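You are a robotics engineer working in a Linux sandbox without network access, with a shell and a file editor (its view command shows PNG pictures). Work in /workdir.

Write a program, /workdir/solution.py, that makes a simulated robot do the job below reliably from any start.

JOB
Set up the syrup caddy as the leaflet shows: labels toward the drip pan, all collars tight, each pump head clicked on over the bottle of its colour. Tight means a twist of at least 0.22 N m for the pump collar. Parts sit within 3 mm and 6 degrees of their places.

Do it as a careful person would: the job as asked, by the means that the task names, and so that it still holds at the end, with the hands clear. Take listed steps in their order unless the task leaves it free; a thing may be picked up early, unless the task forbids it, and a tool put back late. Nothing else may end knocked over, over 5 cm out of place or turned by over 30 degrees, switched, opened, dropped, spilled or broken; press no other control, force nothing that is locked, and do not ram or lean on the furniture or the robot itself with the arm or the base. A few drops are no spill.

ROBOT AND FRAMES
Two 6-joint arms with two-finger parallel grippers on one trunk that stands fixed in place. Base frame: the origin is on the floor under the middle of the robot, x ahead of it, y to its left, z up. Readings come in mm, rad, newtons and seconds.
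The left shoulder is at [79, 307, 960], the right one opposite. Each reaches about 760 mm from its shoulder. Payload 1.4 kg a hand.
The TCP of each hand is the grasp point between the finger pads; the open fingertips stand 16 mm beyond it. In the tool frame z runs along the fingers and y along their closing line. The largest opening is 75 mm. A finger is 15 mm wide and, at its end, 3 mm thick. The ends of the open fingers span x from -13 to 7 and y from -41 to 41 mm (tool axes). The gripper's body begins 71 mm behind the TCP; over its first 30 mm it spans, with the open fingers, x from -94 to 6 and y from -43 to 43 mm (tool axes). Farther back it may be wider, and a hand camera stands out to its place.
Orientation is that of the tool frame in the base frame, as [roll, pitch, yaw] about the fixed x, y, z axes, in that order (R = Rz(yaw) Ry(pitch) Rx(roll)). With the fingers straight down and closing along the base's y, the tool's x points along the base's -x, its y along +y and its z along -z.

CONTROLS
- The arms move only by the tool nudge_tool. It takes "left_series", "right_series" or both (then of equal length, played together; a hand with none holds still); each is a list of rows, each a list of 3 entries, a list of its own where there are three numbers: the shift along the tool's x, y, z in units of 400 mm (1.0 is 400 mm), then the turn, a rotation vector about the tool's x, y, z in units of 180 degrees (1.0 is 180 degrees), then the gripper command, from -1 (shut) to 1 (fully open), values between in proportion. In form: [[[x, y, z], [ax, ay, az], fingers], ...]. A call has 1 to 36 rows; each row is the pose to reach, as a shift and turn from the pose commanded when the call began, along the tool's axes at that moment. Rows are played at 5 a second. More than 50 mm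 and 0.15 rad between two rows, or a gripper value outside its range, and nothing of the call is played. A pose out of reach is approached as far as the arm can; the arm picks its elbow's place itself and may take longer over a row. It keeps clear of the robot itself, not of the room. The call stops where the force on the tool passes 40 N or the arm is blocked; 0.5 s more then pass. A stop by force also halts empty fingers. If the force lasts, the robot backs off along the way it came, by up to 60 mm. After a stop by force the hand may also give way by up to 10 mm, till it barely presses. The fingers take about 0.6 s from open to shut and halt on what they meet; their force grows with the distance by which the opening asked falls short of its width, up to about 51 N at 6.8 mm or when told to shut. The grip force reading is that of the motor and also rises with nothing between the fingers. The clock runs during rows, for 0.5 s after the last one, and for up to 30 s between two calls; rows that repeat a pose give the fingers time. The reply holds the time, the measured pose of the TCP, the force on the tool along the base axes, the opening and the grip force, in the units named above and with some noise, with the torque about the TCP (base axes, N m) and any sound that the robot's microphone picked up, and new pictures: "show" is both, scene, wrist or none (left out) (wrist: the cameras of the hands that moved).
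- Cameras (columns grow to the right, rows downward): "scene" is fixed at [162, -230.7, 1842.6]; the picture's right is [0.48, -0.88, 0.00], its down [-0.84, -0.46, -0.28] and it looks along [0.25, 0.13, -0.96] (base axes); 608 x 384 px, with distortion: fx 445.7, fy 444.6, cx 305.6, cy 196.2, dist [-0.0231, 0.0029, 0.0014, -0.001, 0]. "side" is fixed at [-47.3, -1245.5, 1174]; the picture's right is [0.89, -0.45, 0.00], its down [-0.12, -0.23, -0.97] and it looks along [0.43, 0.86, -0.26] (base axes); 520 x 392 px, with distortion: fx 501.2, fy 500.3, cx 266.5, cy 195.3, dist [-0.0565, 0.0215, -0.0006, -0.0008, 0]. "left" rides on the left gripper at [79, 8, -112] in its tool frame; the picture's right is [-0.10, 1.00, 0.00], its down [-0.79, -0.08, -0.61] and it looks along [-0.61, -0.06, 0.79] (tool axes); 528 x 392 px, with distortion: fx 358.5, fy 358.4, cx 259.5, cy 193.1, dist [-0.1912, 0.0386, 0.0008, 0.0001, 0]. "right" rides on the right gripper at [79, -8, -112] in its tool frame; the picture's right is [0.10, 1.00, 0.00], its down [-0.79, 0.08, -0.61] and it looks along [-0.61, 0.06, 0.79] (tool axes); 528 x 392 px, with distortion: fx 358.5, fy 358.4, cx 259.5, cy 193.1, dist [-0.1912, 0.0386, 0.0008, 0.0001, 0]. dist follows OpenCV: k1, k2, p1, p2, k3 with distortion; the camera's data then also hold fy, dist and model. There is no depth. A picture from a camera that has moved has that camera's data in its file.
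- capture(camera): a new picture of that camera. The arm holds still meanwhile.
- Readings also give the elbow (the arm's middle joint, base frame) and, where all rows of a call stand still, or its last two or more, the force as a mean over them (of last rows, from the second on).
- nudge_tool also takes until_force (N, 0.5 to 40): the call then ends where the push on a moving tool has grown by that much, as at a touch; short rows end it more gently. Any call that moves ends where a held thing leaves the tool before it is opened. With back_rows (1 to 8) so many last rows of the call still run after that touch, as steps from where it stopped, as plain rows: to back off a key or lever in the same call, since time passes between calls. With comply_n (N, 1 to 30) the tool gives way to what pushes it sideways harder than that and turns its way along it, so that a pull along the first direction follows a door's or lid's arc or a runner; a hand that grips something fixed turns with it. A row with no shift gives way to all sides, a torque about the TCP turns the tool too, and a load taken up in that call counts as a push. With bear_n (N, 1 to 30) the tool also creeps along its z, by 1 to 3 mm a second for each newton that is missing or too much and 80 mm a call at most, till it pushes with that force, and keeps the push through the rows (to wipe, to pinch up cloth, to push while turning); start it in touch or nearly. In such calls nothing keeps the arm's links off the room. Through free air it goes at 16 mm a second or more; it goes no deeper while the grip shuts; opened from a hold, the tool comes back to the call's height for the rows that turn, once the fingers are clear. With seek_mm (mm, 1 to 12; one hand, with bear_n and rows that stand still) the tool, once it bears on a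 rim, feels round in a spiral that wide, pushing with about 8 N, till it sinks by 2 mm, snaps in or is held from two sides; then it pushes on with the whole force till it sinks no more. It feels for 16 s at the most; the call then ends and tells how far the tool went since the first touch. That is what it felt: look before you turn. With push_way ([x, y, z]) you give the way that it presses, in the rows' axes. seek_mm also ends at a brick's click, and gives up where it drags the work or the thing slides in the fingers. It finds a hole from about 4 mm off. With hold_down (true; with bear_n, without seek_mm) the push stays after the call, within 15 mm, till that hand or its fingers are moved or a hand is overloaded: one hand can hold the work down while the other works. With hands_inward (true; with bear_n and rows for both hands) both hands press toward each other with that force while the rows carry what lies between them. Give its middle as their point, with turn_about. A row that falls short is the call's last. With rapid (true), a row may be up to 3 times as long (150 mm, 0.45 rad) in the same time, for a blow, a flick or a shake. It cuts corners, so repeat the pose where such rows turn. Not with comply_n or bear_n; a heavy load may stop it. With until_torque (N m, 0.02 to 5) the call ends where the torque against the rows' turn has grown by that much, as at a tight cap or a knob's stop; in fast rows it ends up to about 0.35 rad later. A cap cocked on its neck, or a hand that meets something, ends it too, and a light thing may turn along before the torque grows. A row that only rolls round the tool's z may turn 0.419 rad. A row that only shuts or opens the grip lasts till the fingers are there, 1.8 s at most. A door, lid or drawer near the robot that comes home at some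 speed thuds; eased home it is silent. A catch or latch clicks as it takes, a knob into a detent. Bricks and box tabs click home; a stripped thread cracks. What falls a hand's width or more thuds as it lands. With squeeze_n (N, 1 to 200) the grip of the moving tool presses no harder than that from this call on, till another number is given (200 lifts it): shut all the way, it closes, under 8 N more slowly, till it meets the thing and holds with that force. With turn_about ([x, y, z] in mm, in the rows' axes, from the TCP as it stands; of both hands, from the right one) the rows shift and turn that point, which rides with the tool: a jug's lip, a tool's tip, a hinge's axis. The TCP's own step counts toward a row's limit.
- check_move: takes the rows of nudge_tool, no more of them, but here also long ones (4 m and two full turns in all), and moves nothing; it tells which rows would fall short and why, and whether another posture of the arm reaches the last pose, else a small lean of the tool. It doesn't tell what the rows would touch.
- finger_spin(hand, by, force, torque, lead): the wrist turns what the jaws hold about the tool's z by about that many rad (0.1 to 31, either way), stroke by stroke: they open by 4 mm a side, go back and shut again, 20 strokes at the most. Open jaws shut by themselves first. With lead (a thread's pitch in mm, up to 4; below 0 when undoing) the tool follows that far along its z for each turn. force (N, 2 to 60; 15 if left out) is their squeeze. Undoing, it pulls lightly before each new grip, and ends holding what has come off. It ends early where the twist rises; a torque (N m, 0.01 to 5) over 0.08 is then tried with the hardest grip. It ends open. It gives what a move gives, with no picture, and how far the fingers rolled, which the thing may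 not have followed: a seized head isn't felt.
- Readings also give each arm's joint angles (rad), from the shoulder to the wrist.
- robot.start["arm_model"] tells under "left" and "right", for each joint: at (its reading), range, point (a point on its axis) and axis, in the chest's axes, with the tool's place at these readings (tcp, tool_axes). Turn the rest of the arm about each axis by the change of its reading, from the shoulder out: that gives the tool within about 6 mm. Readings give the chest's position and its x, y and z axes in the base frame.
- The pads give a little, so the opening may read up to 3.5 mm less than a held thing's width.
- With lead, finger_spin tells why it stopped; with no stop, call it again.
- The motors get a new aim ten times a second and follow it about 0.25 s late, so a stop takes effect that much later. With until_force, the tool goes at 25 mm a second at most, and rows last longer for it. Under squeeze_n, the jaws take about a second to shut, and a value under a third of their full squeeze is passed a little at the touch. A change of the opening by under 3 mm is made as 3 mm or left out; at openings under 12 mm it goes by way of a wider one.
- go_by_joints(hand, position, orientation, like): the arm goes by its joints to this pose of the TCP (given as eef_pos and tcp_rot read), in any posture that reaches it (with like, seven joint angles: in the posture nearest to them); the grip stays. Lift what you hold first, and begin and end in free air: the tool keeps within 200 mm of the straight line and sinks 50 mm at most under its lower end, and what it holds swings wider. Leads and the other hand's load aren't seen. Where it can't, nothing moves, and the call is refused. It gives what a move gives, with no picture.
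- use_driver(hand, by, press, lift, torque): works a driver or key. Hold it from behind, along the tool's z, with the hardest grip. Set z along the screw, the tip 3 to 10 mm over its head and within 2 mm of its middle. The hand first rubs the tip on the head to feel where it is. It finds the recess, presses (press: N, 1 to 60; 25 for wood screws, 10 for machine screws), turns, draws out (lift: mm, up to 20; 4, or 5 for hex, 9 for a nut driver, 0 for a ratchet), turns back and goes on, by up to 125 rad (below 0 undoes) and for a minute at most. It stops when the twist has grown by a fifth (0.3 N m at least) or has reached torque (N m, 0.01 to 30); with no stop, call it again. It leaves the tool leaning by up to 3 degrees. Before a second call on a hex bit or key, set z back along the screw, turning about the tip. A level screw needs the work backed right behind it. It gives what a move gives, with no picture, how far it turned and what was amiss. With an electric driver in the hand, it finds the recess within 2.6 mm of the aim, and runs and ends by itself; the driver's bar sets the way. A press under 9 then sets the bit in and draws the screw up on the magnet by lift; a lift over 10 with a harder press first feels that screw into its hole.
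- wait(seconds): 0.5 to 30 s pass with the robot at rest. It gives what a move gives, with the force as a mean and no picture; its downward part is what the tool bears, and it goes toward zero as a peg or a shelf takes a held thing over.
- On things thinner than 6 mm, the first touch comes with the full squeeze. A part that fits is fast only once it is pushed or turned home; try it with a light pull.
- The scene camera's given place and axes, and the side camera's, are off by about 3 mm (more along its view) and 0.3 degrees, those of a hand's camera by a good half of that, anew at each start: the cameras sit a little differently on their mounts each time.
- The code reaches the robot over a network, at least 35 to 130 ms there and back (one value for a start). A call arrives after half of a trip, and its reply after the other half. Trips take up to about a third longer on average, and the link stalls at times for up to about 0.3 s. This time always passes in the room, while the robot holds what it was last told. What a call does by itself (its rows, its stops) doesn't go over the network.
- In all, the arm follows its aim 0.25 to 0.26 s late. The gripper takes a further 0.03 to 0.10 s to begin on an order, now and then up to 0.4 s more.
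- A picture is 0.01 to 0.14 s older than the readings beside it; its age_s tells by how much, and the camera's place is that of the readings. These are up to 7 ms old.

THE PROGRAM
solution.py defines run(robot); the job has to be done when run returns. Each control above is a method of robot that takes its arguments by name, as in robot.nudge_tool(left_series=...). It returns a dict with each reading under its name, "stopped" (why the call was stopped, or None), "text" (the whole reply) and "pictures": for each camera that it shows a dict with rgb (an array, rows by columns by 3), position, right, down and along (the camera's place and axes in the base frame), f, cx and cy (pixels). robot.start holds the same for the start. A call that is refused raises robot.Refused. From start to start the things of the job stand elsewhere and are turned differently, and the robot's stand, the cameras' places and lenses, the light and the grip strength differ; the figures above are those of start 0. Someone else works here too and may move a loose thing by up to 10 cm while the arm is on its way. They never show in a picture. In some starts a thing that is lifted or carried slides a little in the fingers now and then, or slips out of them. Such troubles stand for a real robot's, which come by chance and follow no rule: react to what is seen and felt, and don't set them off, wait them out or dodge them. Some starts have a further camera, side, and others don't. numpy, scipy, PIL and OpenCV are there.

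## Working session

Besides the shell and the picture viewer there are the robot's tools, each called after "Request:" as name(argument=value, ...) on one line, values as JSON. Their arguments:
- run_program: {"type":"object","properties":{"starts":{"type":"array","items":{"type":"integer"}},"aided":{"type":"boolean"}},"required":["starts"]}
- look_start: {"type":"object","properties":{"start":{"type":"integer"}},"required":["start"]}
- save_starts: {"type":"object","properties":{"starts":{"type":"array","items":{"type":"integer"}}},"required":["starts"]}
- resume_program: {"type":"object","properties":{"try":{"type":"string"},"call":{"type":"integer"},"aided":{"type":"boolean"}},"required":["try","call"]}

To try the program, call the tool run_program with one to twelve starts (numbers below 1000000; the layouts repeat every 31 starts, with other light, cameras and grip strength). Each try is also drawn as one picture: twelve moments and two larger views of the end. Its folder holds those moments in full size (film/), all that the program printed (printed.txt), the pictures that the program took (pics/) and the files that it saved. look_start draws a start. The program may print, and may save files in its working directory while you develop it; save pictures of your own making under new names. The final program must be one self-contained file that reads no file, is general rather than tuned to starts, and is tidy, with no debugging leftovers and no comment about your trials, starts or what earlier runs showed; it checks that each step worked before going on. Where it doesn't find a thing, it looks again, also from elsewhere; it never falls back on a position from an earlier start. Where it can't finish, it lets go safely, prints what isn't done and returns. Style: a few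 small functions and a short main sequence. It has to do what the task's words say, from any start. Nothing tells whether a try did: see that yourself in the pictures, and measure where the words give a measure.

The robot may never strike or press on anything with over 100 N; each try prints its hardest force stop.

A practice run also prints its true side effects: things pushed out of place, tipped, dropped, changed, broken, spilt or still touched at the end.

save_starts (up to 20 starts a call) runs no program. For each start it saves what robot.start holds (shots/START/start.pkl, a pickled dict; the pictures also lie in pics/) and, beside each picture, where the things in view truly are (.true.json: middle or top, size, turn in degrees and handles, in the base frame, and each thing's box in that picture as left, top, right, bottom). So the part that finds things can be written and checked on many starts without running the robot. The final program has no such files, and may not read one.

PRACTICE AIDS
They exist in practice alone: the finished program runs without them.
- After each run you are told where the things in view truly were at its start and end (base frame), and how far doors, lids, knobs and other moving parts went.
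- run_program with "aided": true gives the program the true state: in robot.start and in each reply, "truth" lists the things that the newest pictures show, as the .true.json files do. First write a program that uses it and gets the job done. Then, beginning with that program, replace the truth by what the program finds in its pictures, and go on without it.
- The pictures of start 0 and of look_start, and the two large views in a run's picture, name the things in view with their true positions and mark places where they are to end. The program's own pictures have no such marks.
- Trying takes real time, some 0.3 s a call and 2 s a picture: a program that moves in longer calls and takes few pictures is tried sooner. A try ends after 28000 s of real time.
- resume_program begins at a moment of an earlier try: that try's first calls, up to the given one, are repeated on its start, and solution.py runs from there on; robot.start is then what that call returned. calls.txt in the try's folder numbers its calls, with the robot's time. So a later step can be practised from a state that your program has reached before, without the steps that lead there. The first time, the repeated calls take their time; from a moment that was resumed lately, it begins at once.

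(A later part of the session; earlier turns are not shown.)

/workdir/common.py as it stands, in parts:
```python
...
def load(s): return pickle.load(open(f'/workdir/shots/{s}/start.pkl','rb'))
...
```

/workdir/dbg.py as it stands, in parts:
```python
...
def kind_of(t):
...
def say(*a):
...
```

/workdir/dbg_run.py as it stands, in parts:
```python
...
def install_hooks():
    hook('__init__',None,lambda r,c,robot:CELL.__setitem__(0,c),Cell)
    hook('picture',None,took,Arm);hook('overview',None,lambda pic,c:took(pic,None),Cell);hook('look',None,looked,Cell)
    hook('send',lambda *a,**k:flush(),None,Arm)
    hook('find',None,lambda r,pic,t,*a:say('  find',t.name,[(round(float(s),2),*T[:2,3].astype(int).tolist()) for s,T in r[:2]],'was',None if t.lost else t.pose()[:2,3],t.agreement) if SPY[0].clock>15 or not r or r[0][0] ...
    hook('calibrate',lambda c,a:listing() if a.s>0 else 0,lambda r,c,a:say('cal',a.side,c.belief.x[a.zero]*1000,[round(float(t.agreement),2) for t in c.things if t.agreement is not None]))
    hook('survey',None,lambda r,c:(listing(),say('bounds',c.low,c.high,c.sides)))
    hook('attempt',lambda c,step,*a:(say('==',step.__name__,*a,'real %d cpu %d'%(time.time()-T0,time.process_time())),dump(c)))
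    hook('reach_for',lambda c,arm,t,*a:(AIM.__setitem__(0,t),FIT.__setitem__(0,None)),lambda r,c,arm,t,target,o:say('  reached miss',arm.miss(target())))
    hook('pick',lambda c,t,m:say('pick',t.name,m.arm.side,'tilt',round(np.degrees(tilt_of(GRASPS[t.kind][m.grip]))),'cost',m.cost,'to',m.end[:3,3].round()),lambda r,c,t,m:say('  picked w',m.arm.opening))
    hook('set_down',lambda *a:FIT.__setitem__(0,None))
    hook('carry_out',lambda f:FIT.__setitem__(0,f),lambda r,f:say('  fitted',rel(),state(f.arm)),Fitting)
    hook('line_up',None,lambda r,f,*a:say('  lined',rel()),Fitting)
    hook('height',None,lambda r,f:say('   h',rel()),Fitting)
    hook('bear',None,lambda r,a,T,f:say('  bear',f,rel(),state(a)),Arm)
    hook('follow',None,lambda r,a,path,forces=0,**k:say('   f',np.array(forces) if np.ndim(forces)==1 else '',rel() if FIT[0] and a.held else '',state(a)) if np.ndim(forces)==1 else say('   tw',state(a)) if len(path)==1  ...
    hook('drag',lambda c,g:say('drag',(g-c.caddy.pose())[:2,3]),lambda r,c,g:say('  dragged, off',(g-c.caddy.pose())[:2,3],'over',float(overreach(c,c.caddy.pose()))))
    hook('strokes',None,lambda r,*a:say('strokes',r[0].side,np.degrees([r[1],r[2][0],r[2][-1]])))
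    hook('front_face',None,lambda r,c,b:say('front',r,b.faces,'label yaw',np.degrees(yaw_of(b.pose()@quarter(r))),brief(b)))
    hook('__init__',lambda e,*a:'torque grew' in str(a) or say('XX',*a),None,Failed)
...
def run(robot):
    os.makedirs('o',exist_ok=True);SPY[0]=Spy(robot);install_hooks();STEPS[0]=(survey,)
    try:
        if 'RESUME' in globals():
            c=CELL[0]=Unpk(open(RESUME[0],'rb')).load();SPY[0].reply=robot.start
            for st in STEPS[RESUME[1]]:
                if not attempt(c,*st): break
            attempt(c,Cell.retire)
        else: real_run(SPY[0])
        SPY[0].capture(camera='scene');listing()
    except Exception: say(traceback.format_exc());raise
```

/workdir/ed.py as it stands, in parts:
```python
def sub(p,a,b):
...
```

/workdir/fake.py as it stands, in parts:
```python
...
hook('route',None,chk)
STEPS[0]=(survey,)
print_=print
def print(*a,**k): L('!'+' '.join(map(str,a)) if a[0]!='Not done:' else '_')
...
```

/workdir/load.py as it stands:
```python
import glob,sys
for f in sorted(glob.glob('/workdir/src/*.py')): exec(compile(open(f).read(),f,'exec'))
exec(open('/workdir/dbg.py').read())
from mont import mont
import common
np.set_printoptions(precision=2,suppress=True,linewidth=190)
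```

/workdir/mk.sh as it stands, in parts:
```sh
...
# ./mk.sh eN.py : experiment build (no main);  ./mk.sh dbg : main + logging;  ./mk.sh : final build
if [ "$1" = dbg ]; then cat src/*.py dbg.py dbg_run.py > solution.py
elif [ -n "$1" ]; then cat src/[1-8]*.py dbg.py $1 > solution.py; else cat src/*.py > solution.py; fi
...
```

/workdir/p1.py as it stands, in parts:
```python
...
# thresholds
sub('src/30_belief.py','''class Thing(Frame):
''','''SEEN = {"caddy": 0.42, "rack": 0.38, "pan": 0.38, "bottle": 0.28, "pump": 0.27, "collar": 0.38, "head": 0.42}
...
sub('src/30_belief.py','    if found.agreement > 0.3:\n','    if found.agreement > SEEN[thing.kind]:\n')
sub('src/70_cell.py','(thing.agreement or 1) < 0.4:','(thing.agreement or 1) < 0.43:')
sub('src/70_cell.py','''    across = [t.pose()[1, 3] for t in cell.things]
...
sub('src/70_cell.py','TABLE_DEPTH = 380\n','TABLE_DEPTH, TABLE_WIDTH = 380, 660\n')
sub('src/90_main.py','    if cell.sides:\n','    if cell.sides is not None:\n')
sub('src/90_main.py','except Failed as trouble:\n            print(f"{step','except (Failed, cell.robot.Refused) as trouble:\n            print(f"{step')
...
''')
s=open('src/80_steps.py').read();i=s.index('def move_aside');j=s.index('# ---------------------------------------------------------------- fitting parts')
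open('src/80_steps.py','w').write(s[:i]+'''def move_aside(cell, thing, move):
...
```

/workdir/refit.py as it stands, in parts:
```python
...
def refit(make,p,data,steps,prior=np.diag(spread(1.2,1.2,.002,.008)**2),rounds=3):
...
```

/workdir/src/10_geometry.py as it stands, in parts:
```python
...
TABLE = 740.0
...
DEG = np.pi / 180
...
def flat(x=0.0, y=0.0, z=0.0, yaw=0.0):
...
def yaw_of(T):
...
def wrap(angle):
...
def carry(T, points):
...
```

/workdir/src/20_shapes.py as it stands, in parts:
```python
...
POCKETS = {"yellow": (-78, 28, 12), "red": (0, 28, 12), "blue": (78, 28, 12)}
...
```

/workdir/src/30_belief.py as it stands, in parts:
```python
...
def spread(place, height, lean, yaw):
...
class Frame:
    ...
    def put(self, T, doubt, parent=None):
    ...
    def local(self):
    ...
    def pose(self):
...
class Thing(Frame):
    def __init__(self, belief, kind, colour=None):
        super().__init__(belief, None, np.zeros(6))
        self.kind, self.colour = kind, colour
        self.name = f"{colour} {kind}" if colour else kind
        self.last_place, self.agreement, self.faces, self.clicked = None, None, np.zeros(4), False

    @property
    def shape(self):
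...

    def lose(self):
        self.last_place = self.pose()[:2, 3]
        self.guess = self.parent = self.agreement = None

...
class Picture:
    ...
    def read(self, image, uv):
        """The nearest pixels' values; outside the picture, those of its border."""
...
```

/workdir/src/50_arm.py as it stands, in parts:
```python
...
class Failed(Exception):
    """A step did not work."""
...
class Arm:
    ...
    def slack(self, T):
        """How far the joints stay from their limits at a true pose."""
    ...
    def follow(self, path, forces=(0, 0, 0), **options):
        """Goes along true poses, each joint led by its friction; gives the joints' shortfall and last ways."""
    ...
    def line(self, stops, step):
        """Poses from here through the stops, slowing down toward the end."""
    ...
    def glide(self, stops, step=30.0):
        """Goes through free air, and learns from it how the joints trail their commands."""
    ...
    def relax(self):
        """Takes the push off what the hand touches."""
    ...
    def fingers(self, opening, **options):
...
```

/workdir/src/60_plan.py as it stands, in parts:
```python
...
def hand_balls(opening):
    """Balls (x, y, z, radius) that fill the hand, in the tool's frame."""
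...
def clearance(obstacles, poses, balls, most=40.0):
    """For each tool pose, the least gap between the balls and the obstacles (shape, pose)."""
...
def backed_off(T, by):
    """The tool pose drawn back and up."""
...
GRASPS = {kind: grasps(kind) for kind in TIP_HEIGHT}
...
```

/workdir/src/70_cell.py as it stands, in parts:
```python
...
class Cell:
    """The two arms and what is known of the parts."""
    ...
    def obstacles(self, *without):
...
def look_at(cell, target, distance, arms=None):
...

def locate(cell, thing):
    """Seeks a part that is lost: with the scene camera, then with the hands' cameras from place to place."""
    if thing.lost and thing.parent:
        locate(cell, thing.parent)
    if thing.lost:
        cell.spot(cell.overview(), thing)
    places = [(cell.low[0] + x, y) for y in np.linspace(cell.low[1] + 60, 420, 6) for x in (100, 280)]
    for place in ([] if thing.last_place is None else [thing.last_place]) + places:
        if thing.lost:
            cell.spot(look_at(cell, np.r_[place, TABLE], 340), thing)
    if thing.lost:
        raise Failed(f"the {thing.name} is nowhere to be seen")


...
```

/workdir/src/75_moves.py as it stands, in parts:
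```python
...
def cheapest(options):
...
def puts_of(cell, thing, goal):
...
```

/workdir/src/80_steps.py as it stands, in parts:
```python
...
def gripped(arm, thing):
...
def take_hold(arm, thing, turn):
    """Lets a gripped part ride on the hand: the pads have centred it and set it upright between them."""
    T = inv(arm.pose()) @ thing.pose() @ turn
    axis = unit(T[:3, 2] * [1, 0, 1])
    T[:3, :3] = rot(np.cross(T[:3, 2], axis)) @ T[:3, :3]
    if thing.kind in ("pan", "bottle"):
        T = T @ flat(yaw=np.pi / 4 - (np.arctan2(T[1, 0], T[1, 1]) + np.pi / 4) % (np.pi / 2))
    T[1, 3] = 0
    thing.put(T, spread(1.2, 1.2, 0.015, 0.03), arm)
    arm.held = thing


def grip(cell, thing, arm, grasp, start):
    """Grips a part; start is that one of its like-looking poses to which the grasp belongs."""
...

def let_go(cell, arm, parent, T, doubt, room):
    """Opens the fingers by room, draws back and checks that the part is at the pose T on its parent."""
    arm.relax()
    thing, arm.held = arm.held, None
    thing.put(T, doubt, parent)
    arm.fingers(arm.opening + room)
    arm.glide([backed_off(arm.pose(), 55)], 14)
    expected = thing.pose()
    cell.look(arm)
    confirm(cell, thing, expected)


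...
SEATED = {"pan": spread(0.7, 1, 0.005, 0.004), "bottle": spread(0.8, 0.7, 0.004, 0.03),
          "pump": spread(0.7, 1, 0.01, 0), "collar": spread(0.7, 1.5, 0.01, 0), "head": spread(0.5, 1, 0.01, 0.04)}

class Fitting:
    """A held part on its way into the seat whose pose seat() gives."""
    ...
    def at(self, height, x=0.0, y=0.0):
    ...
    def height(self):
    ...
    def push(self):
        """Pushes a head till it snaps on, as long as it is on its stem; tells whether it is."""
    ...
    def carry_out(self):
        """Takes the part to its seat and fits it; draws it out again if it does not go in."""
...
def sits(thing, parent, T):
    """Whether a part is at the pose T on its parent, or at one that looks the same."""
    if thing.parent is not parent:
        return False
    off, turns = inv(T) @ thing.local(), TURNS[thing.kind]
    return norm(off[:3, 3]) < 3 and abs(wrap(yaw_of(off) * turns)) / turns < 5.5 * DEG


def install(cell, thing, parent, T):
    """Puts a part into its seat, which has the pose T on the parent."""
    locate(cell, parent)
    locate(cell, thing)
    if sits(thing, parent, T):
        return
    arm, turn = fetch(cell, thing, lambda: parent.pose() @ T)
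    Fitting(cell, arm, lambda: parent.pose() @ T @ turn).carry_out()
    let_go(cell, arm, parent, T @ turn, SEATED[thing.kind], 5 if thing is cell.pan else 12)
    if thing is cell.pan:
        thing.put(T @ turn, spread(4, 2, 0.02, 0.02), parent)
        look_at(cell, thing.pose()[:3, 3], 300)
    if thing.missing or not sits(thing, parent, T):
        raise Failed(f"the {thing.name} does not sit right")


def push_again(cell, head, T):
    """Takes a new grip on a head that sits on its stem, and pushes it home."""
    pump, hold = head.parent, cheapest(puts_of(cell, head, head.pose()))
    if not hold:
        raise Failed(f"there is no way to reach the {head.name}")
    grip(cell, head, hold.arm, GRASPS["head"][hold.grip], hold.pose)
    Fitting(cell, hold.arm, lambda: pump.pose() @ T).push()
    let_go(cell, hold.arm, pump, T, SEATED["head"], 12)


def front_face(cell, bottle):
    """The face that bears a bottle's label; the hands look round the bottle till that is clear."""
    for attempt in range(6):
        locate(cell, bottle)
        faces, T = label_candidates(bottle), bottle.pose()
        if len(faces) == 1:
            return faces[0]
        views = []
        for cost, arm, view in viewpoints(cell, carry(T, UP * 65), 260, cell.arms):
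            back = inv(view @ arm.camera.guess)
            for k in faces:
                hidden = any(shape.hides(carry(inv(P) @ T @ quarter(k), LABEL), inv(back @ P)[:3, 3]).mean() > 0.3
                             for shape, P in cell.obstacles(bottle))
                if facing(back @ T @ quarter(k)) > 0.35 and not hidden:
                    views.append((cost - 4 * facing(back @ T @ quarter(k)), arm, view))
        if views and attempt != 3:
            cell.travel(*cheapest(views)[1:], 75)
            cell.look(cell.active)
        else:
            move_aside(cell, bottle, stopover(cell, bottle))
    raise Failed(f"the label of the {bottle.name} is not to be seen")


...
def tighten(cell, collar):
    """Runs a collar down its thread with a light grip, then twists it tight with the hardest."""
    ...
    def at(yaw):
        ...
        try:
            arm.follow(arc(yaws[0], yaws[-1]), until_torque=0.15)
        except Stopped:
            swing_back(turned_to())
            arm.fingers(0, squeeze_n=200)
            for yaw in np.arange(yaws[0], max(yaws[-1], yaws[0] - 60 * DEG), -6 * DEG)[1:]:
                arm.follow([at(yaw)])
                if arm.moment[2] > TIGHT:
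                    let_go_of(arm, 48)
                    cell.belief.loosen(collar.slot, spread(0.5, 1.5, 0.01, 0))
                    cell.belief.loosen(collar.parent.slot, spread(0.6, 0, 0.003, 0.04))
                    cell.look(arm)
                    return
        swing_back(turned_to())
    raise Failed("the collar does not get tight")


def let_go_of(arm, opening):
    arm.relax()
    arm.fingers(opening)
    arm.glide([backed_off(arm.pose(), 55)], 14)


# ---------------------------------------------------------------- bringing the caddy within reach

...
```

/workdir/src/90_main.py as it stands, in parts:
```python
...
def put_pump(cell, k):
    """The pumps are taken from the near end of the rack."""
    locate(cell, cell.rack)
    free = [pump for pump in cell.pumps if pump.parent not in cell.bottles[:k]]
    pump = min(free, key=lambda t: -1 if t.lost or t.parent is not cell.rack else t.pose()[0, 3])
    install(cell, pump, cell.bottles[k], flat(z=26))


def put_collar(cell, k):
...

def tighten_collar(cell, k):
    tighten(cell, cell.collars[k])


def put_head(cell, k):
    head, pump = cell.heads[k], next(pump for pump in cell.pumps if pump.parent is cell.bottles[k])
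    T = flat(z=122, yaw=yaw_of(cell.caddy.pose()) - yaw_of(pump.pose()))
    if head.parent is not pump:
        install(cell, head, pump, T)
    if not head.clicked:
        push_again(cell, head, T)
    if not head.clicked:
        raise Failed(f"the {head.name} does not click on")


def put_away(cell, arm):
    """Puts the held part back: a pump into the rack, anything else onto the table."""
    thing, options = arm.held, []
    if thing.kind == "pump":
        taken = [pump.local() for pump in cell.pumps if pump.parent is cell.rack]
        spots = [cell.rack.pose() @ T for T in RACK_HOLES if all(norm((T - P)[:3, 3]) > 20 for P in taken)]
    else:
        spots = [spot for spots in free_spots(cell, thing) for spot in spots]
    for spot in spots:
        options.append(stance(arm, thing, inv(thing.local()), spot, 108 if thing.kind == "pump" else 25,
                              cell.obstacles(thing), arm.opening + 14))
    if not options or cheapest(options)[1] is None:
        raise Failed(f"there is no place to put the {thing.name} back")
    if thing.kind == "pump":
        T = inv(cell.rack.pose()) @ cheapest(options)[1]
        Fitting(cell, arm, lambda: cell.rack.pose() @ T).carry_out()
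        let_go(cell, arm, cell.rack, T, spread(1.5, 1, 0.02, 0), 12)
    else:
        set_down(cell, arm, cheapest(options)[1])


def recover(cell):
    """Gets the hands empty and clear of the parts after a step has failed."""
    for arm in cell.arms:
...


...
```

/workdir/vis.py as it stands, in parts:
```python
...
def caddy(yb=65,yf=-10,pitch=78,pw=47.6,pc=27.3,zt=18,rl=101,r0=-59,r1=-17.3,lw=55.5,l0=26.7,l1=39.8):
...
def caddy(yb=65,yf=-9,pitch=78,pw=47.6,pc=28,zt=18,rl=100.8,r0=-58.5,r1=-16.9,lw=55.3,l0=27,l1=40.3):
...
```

View /workdir/view/a.png

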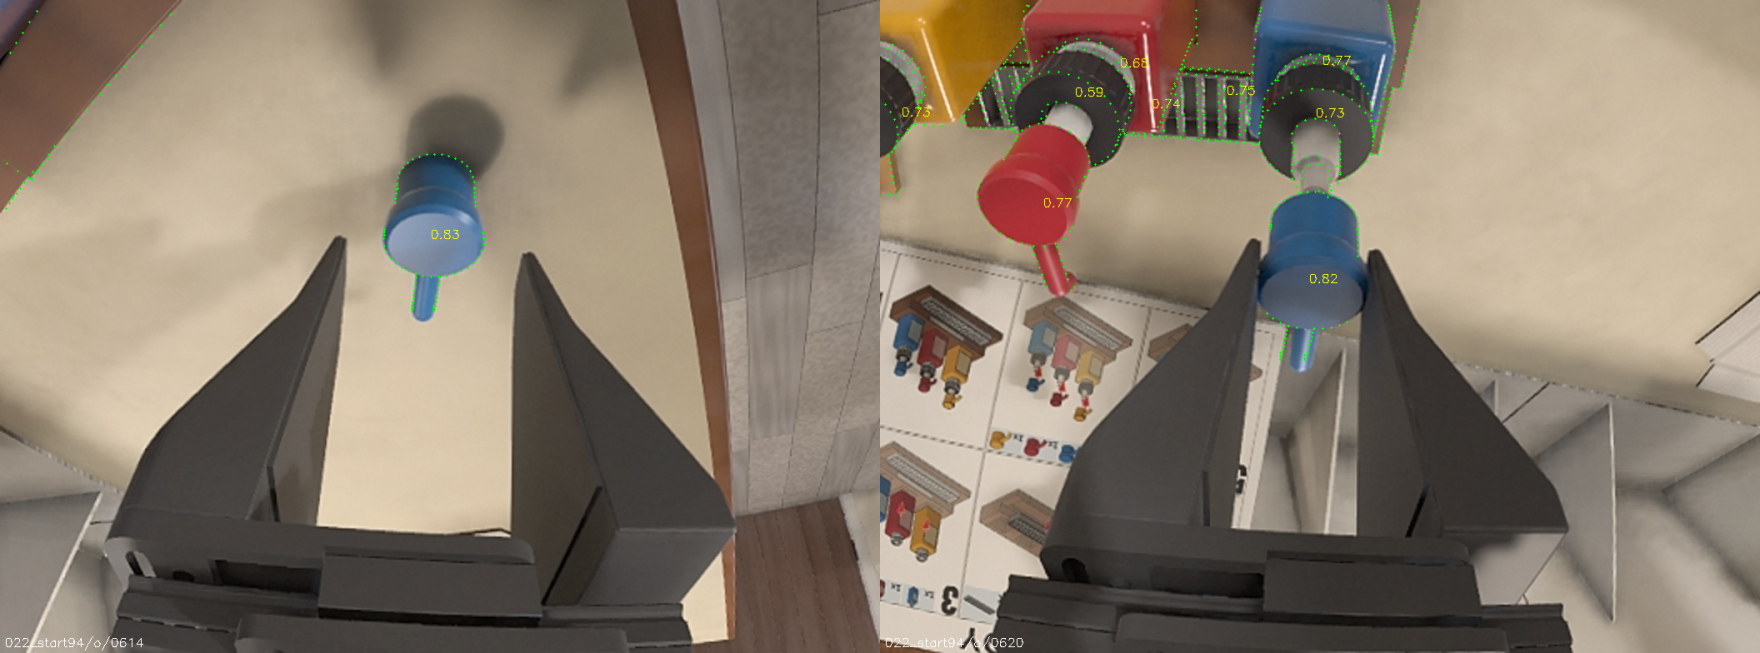

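```bash
cd /workdir && cat > t58.py <<'E'
exec(open('/workdir/load.py').read())
rows=[]
for f in sorted(glob.glob('runs/02[12]_start*/o/*.pkl')):
    d=pickle.load(open(f,'rb'))
    for a,b in zip(d['pre']['things'],d['post']['things']):
        if a[3] and a[0]=='head':
            c=[x for x in d['truth'] if kind_of(x)==a[:2] and 'size' in x]
            if c: rows.append([np.degrees(wrap(yaw_of(t[2])-np.radians(c[0]['yaw']))) for t in(a,b)]+[np.degrees(a[5][5,5]**.5)])
r=np.array(rows);print(len(r),r.std(0),np.abs(r).max(0));print(r[np.argsort(-np.abs(r[:,0]))[:8]])
E
python3 t58.py; cat t46.py | head -30; python3 t46.py 022 | tail -15
```

```text
132 [0.82 0.65 0.35] [3.05 2.81 1.72]
[[ 3.05  0.89  1.72]
 [ 2.27  0.46  1.72]
 [-2.02 -1.17  1.72]
 [ 1.96  0.81  1.72]
 [ 1.93  0.31  1.72]
 [-1.84 -0.5   1.72]
 [-1.77 -1.42  1.72]
 [ 1.71  1.16  1.72]]
"""true slides of held parts: truth (corrected by others' error) in tool frame against the first belief in this grip"""
exec(open('/workdir/t39.py').read().split("for f in sorted")[0])
for run_ in sorted(glob.glob('runs/%s_start*'%sys.argv[1])):
    first=None;out=[];cad=[]
    for f in sorted(glob.glob(run_+'/o/*.pkl')):
        d=pickle.load(open(f,'rb'));S=d['post'];h=[t for t in S['things'] if t[3]]
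        cad+=[t[4] for t in S['things'] if t[0]=='caddy' and t[4] is not None]
        if not h: first=None;continue
        p=[t for t in d['pre']['things'] if t[3]][0]
        if first is None: first=inv(d['pre']['tool'])@p[2]
        es=[err(t,d['truth']) for t in S['things'] if not t[3] and (t[4] or 0)>.5 and t[0] not in('rack','pan')];es=[x for x in es if x is not None]
        T=S['tool']@first;e=err((p[0],p[1],T),d['truth'])
        if e is None or not es: continue
        v=S['tool'][:3,:3].T@(np.median(es,0)-e)
        if norm(v)>2.8: out.append('%s:%s%s'%(f[-8:-4],p[0][:3],v.round().astype(int)))
    print(run_[5:],'caddy q min',np.sort(cad)[:3],*out[:9])
022_start106 caddy q min [0.33 0.35 0.36]
022_start111 caddy q min [0.56 0.56 0.56]
022_start112 caddy q min [0.39 0.41 0.43]
022_start116 caddy q min [0.53 0.58 0.58] 0098:bot[-2  0  2] 0239:pum[ 2  1 -2] 0548:hea[-3  0  1]
022_start117 caddy q min [0.49 0.53 0.53]
022_start118 caddy q min [0.38 0.56 0.56] 0023:pan[-2 -1  2]
022_start120 caddy q min [0.49 0.59 0.59] 0179:pum[-1 -2  3] 0185:pum[-2 -2  2] 0206:pum[-4 -1  3] 0238:pum[-4 -1  3] 0247:pum[-4  0  2] 0341:col[-3  0  2] 0349:col[-3  0  1] 0588:hea[ 1 -3  0]
022_start121 caddy q min [0.46 0.49 0.5 ] 0164:bot[0 0 3]
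022_start123 caddy q min [0.48 0.51 0.52] 0163:bot[1 0 3]
022_start93 caddy q min [0.55 0.59 0.59]
022_start94 caddy q min [0.5  0.5  0.51]
022_start96 caddy q min [0.53 0.56 0.57] 0191:pum[ 1  3 -2] 0199:pum[ 2  3 -2] 0222:pum[ 4  3 -2] 0253:pum[ 5  4 -3] 0279:col[ 3  3 -1] 0285:col[ 3  2 -2] 0335:col[-2  2  1] 0566:hea[-3  2  0] 0610:hea[-1  3  0]
```

```bash
cd /workdir && cat > p2.py <<'E'
from ed import sub
sub('src/30_belief.py','''        self.last_place, self.agreement, self.faces, self.clicked = None, None, np.zeros(4), False
''','''        self.last_place = self.last_seat = self.agreement = None
        self.faces, self.clicked = np.zeros(4), False
''')
sub('src/30_belief.py','''    def lose(self):
        self.last_place = self.pose()[:2, 3]
''','''    def note_seat(self):
        if isinstance(self.parent, Thing):
            self.last_seat = self.parent, self.local()

    def lose(self):
        self.note_seat()
        self.last_place = self.pose()[:2, 3]
''')
sub('src/70_cell.py','''def locate(cell, thing):
    """Seeks a part that is lost: with the scene camera, then with the hands' cameras from place to place."""
    if thing.lost and thing.parent:
        locate(cell, thing.parent)
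    if thing.lost:
''','''def look_in_seat(cell, thing):
    """Looks whether a part that was lost over a seat is in that seat."""
    parent, T = thing.last_seat
    locate(cell, parent)
    if norm((parent.pose() @ T)[:2, 3] - thing.last_place) < 30:
        thing.put(T, spread(2, 2, 0.02, 0.1), parent)
        look_at(cell, carry(thing.pose(), thing.shape.middle), 280)
        if thing.agreement is None or thing.missing:
            thing.lose()


def locate(cell, thing):
    """Seeks a part that is lost: in its seat, with the scene camera, then with the hands from place to place."""
    if thing.lost and thing.parent:
        locate(cell, thing.parent)
    if thing.lost and thing.last_seat:
        look_in_seat(cell, thing)
    if thing.lost:
''')
sub('src/80_steps.py','''    thing.put(T, spread(1.2, 1.2, 0.015, 0.03), arm)
''','''    thing.note_seat()
    thing.put(T, spread(1.2, 1.2, 0.015, 0.03), arm)
''')
sub('src/80_steps.py','''    Fitting(cell, arm, lambda: parent.pose() @ T @ turn).carry_out()
''','''    thing.last_seat = parent, T @ turn
    Fitting(cell, arm, lambda: parent.pose() @ T @ turn).carry_out()
''')
sub('src/80_steps.py','/ turns < 5.5 * DEG','/ turns < 5 * DEG')
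s=open('src/80_steps.py').read();i=s.index('def push_again');j=s.index('def front_face')
open('src/80_steps.py','w').write(s[:i]+'''def refit(cell, head, T):
    """Takes a new grip on a head that sits on its stem, turns it to the pose T and pushes it home."""
    pump, hold = head.parent, cheapest(puts_of(cell, head, head.pose()))
    if not hold:
        raise Failed(f"there is no way to reach the {head.name}")
    grip(cell, head, hold.arm, GRASPS["head"][hold.grip], hold.pose)
    fitting = Fitting(cell, hold.arm, lambda: pump.pose() @ T)
    hold.arm.follow(hold.arm.line([fitting.at(fitting.height())], 4))
    if not head.clicked:
        fitting.push()
    let_go(cell, hold.arm, pump, T, SEATED["head"], 12)


'''+s[j:])
sub('src/80_steps.py','''"head": spread(0.5, 1, 0.01, 0.04)}''','''"head": spread(0.5, 1, 0.01, 0.07)}''')
sub('src/80_steps.py','''def let_go_of(arm, opening):
    arm.relax()
    arm.fingers(opening)
    arm.glide([backed_off(arm.pose(), 55)], 14)


''','')
sub('src/80_steps.py','''def let_go(cell, arm, parent, T, doubt, room):
    """Opens the fingers by room, draws back and checks that the part is at the pose T on its parent."""
    arm.relax()
    thing, arm.held = arm.held, None
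    thing.put(T, doubt, parent)
    arm.fingers(arm.opening + room)
    arm.glide([backed_off(arm.pose(), 55)], 14)
''','''def open_and_withdraw(arm, opening):
    arm.relax()
    arm.held = None
    arm.fingers(opening)
    arm.glide([backed_off(arm.pose(), 55)], 14)


def let_go(cell, arm, parent, T, doubt, room):
    """Opens the fingers by room, draws back and checks that the part is at the pose T on its parent."""
    thing = arm.held
    thing.put(T, doubt, parent)
    open_and_withdraw(arm, arm.opening + room)
''')
s=open('src/80_steps.py').read();open('src/80_steps.py','w').write(s.replace('let_go_of(','open_and_withdraw('))
s=open('src/90_main.py').read();i=s.index('def tighten_collar');j=s.index('def put_away');k=s.index('def recover')
open('src/90_main.py','w').write(s[:i]+'''def tighten_collar(cell, k):
    locate(cell, cell.collars[k])
    if cell.collars[k].parent is not cell.bottles[k]:
        put_collar(cell, k)
    tighten(cell, cell.collars[k])


def put_head(cell, k):
    head, pump = cell.heads[k], next(pump for pump in cell.pumps if pump.parent is cell.bottles[k])
    T = flat(z=122, yaw=yaw_of(cell.caddy.pose()) - yaw_of(pump.pose()))
    locate(cell, head)
    if head.parent is not pump:
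        install(cell, head, pump, T)
    if not (head.clicked and sits(head, pump, T)):
        refit(cell, head, T)
    if not (head.clicked and sits(head, pump, T)):
        raise Failed(f"the {head.name} does not click on straight")


'''+s[j:k]+'''def rise(cell, arm):
    """Draws a hand that is down among the parts back and up, as far as that is free."""
    start, balls = arm.pose(), hand_balls(arm.opening)
    path = [backed_off(start, by) for by in range(15, 151, 15)]
    free = (clearance(cell.obstacles(arm.held), path, balls) > 3) & [arm.slack(T) > 0.06 for T in path]
    reach = np.argmin(np.r_[free, False])
    if reach and start[2, 3] < TABLE + 220:
        arm.glide([path[reach - 1]], 20)


def recover(cell):
    """Gets the hands empty and clear of the parts after a step has failed."""
    for arm in cell.arms:
        if arm.held and not gripped(arm, arm.held):
            arm.held.lose()
            arm.held = None
        if arm.grip == -1 and not arm.held:
            open_and_withdraw(arm, arm.opening + 12)
    if cell.active and len(cell.things) < len(cell.parts):
        rise(cell, cell.active)
    if cell.sides is not None:
        locate(cell, cell.caddy)
        locate(cell, cell.rack)
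    for arm in cell.arms:
        if arm.held:
            put_away(cell, arm)


def attempt(cell, name, step, *args):
    """Carries out a step, starting it afresh a few times if need be."""
    for _ in range(5):
        try:
            recover(cell)
            step(cell, *args)
            return True
        except (Failed, cell.robot.Refused) as trouble:
            print(f"Trouble in the step '{name}': {trouble}")
    return False


def for_each_colour(name, step):
    return [(name.format(colour), step, k) for k, colour in enumerate(POCKETS)]


STEPS = [("find the parts", survey),
         ("lay the drip pan in", put_pan),
         ("slide the caddy within reach", bring_near),
         *for_each_colour("stand the {} bottle in", put_bottle),
         *for_each_colour("put a pump into the {} bottle", put_pump),
         *for_each_colour("put a collar on the {} bottle", put_collar),
         *for_each_colour("tighten the {} bottle's collar", tighten_collar),
         *for_each_colour("click the {} head on", put_head)]


def run(robot):
    cell, steps = Cell(robot), list(STEPS)
    while steps and attempt(cell, *steps[0]):
        steps.pop(0)
    attempt(cell, "draw the hands clear", Cell.retire)
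    for name, *_ in steps:
        print("Not done:", name)
''')
sub('src/90_main.py','''    locate(cell, cell.rack)
    free = [pump''','''    free = [pump''')
sub('dbg_run.py',"lambda c,step,*a:(say('=='","lambda c,name,step,*a:(say('=='")
sub('dbg_run.py',"STEPS[0]=(survey,)","STEPS[0]=('find',survey)")
sub('dbg_run.py',"attempt(c,Cell.retire)","attempt(c,'retire',Cell.retire)")
sub('fake.py',"STEPS[0]=(survey,)","STEPS[0]=('find',survey)")
E
python3 p2.py && ./mk.sh && ./f.sh "[0,40]" "[1,41]"
```

```text
1912 solution.py
0 932s 93p cpu13 pa:r10 DRAG[-45 -40] over5 Tr15/149
1 986s 99p cpu21 pa:r10 DRAG[-105   20] over0 pa:r10
40 929s 92p cpu14 pa:r10 DRAG[-45   0] over0 Tr15/150
41 916s 91p cpu15 pa:l20 DRAG[-150  -40] over0 Tl15/130 he:l15 he:l15
```

```bash
cd /workdir && ls && wc -l src/*.py solution.py && cat mk.sh
```

```text
__pycache__
both.sh
cal009.pkl
common.py
dbg.py
dbg_run.py
e1.py
e10.py
e11.py
e12.py
e13.py
e2.py
e3.py
e4.py
e5.py
e6.py
e7.py
e8.py
e9.py
ed.py
f.sh
fake.py
k0.py
kin.py
lib0.py
load.py
mk.sh
mont.py
old
p1.py
p2.py
pics
refit.py
runs
shots
show.py
solution.py
src
start0
t1.py
t10.py
t11.py
t12.py
t13.py
t14.py
t15.py
t16.py
t17.py
t18.py
t19.py
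t2.py
t20.py
t21.py
t22.py
t23.py
t24.py
t25.py
t26.py
t27.py
t28.py
t29.py
t3.py
t30.py
t31.py
t32.py
t33.py
t34.py
t35.py
t36.py
t37.py
t38.py
t39.py
t4.py
t40.py
t41.py
t42.py
t43.py
t44.py
t45.py
t46.py
t47.py
t48.py
t49.py
t5.py
t50.py
t51.py
t52.py
t53.py
t54.py
t55.py
t56.py
t57.py
t58.py
t6.py
t7.py
t8.py
t9.py
t9lib.py
view
vis.py
zoom.py
   128 src/10_geometry.py
   119 src/20_shapes.py
   275 src/30_belief.py
   147 src/40_find.py
   168 src/50_arm.py
   103 src/60_plan.py
   235 src/70_cell.py
   104 src/75_moves.py
   505 src/80_steps.py
   128 src/90_main.py
  1912 solution.py
  3824 total
#!/bin/bash
# ./mk.sh eN.py : experiment build (no main);  ./mk.sh dbg : main + logging;  ./mk.sh : final build
if [ "$1" = dbg ]; then cat src/*.py dbg.py dbg_run.py > solution.py
elif [ -n "$1" ]; then cat src/[1-8]*.py dbg.py $1 > solution.py; else cat src/*.py > solution.py; fi
python3 -m py_compile solution.py && wc -l solution.py
```

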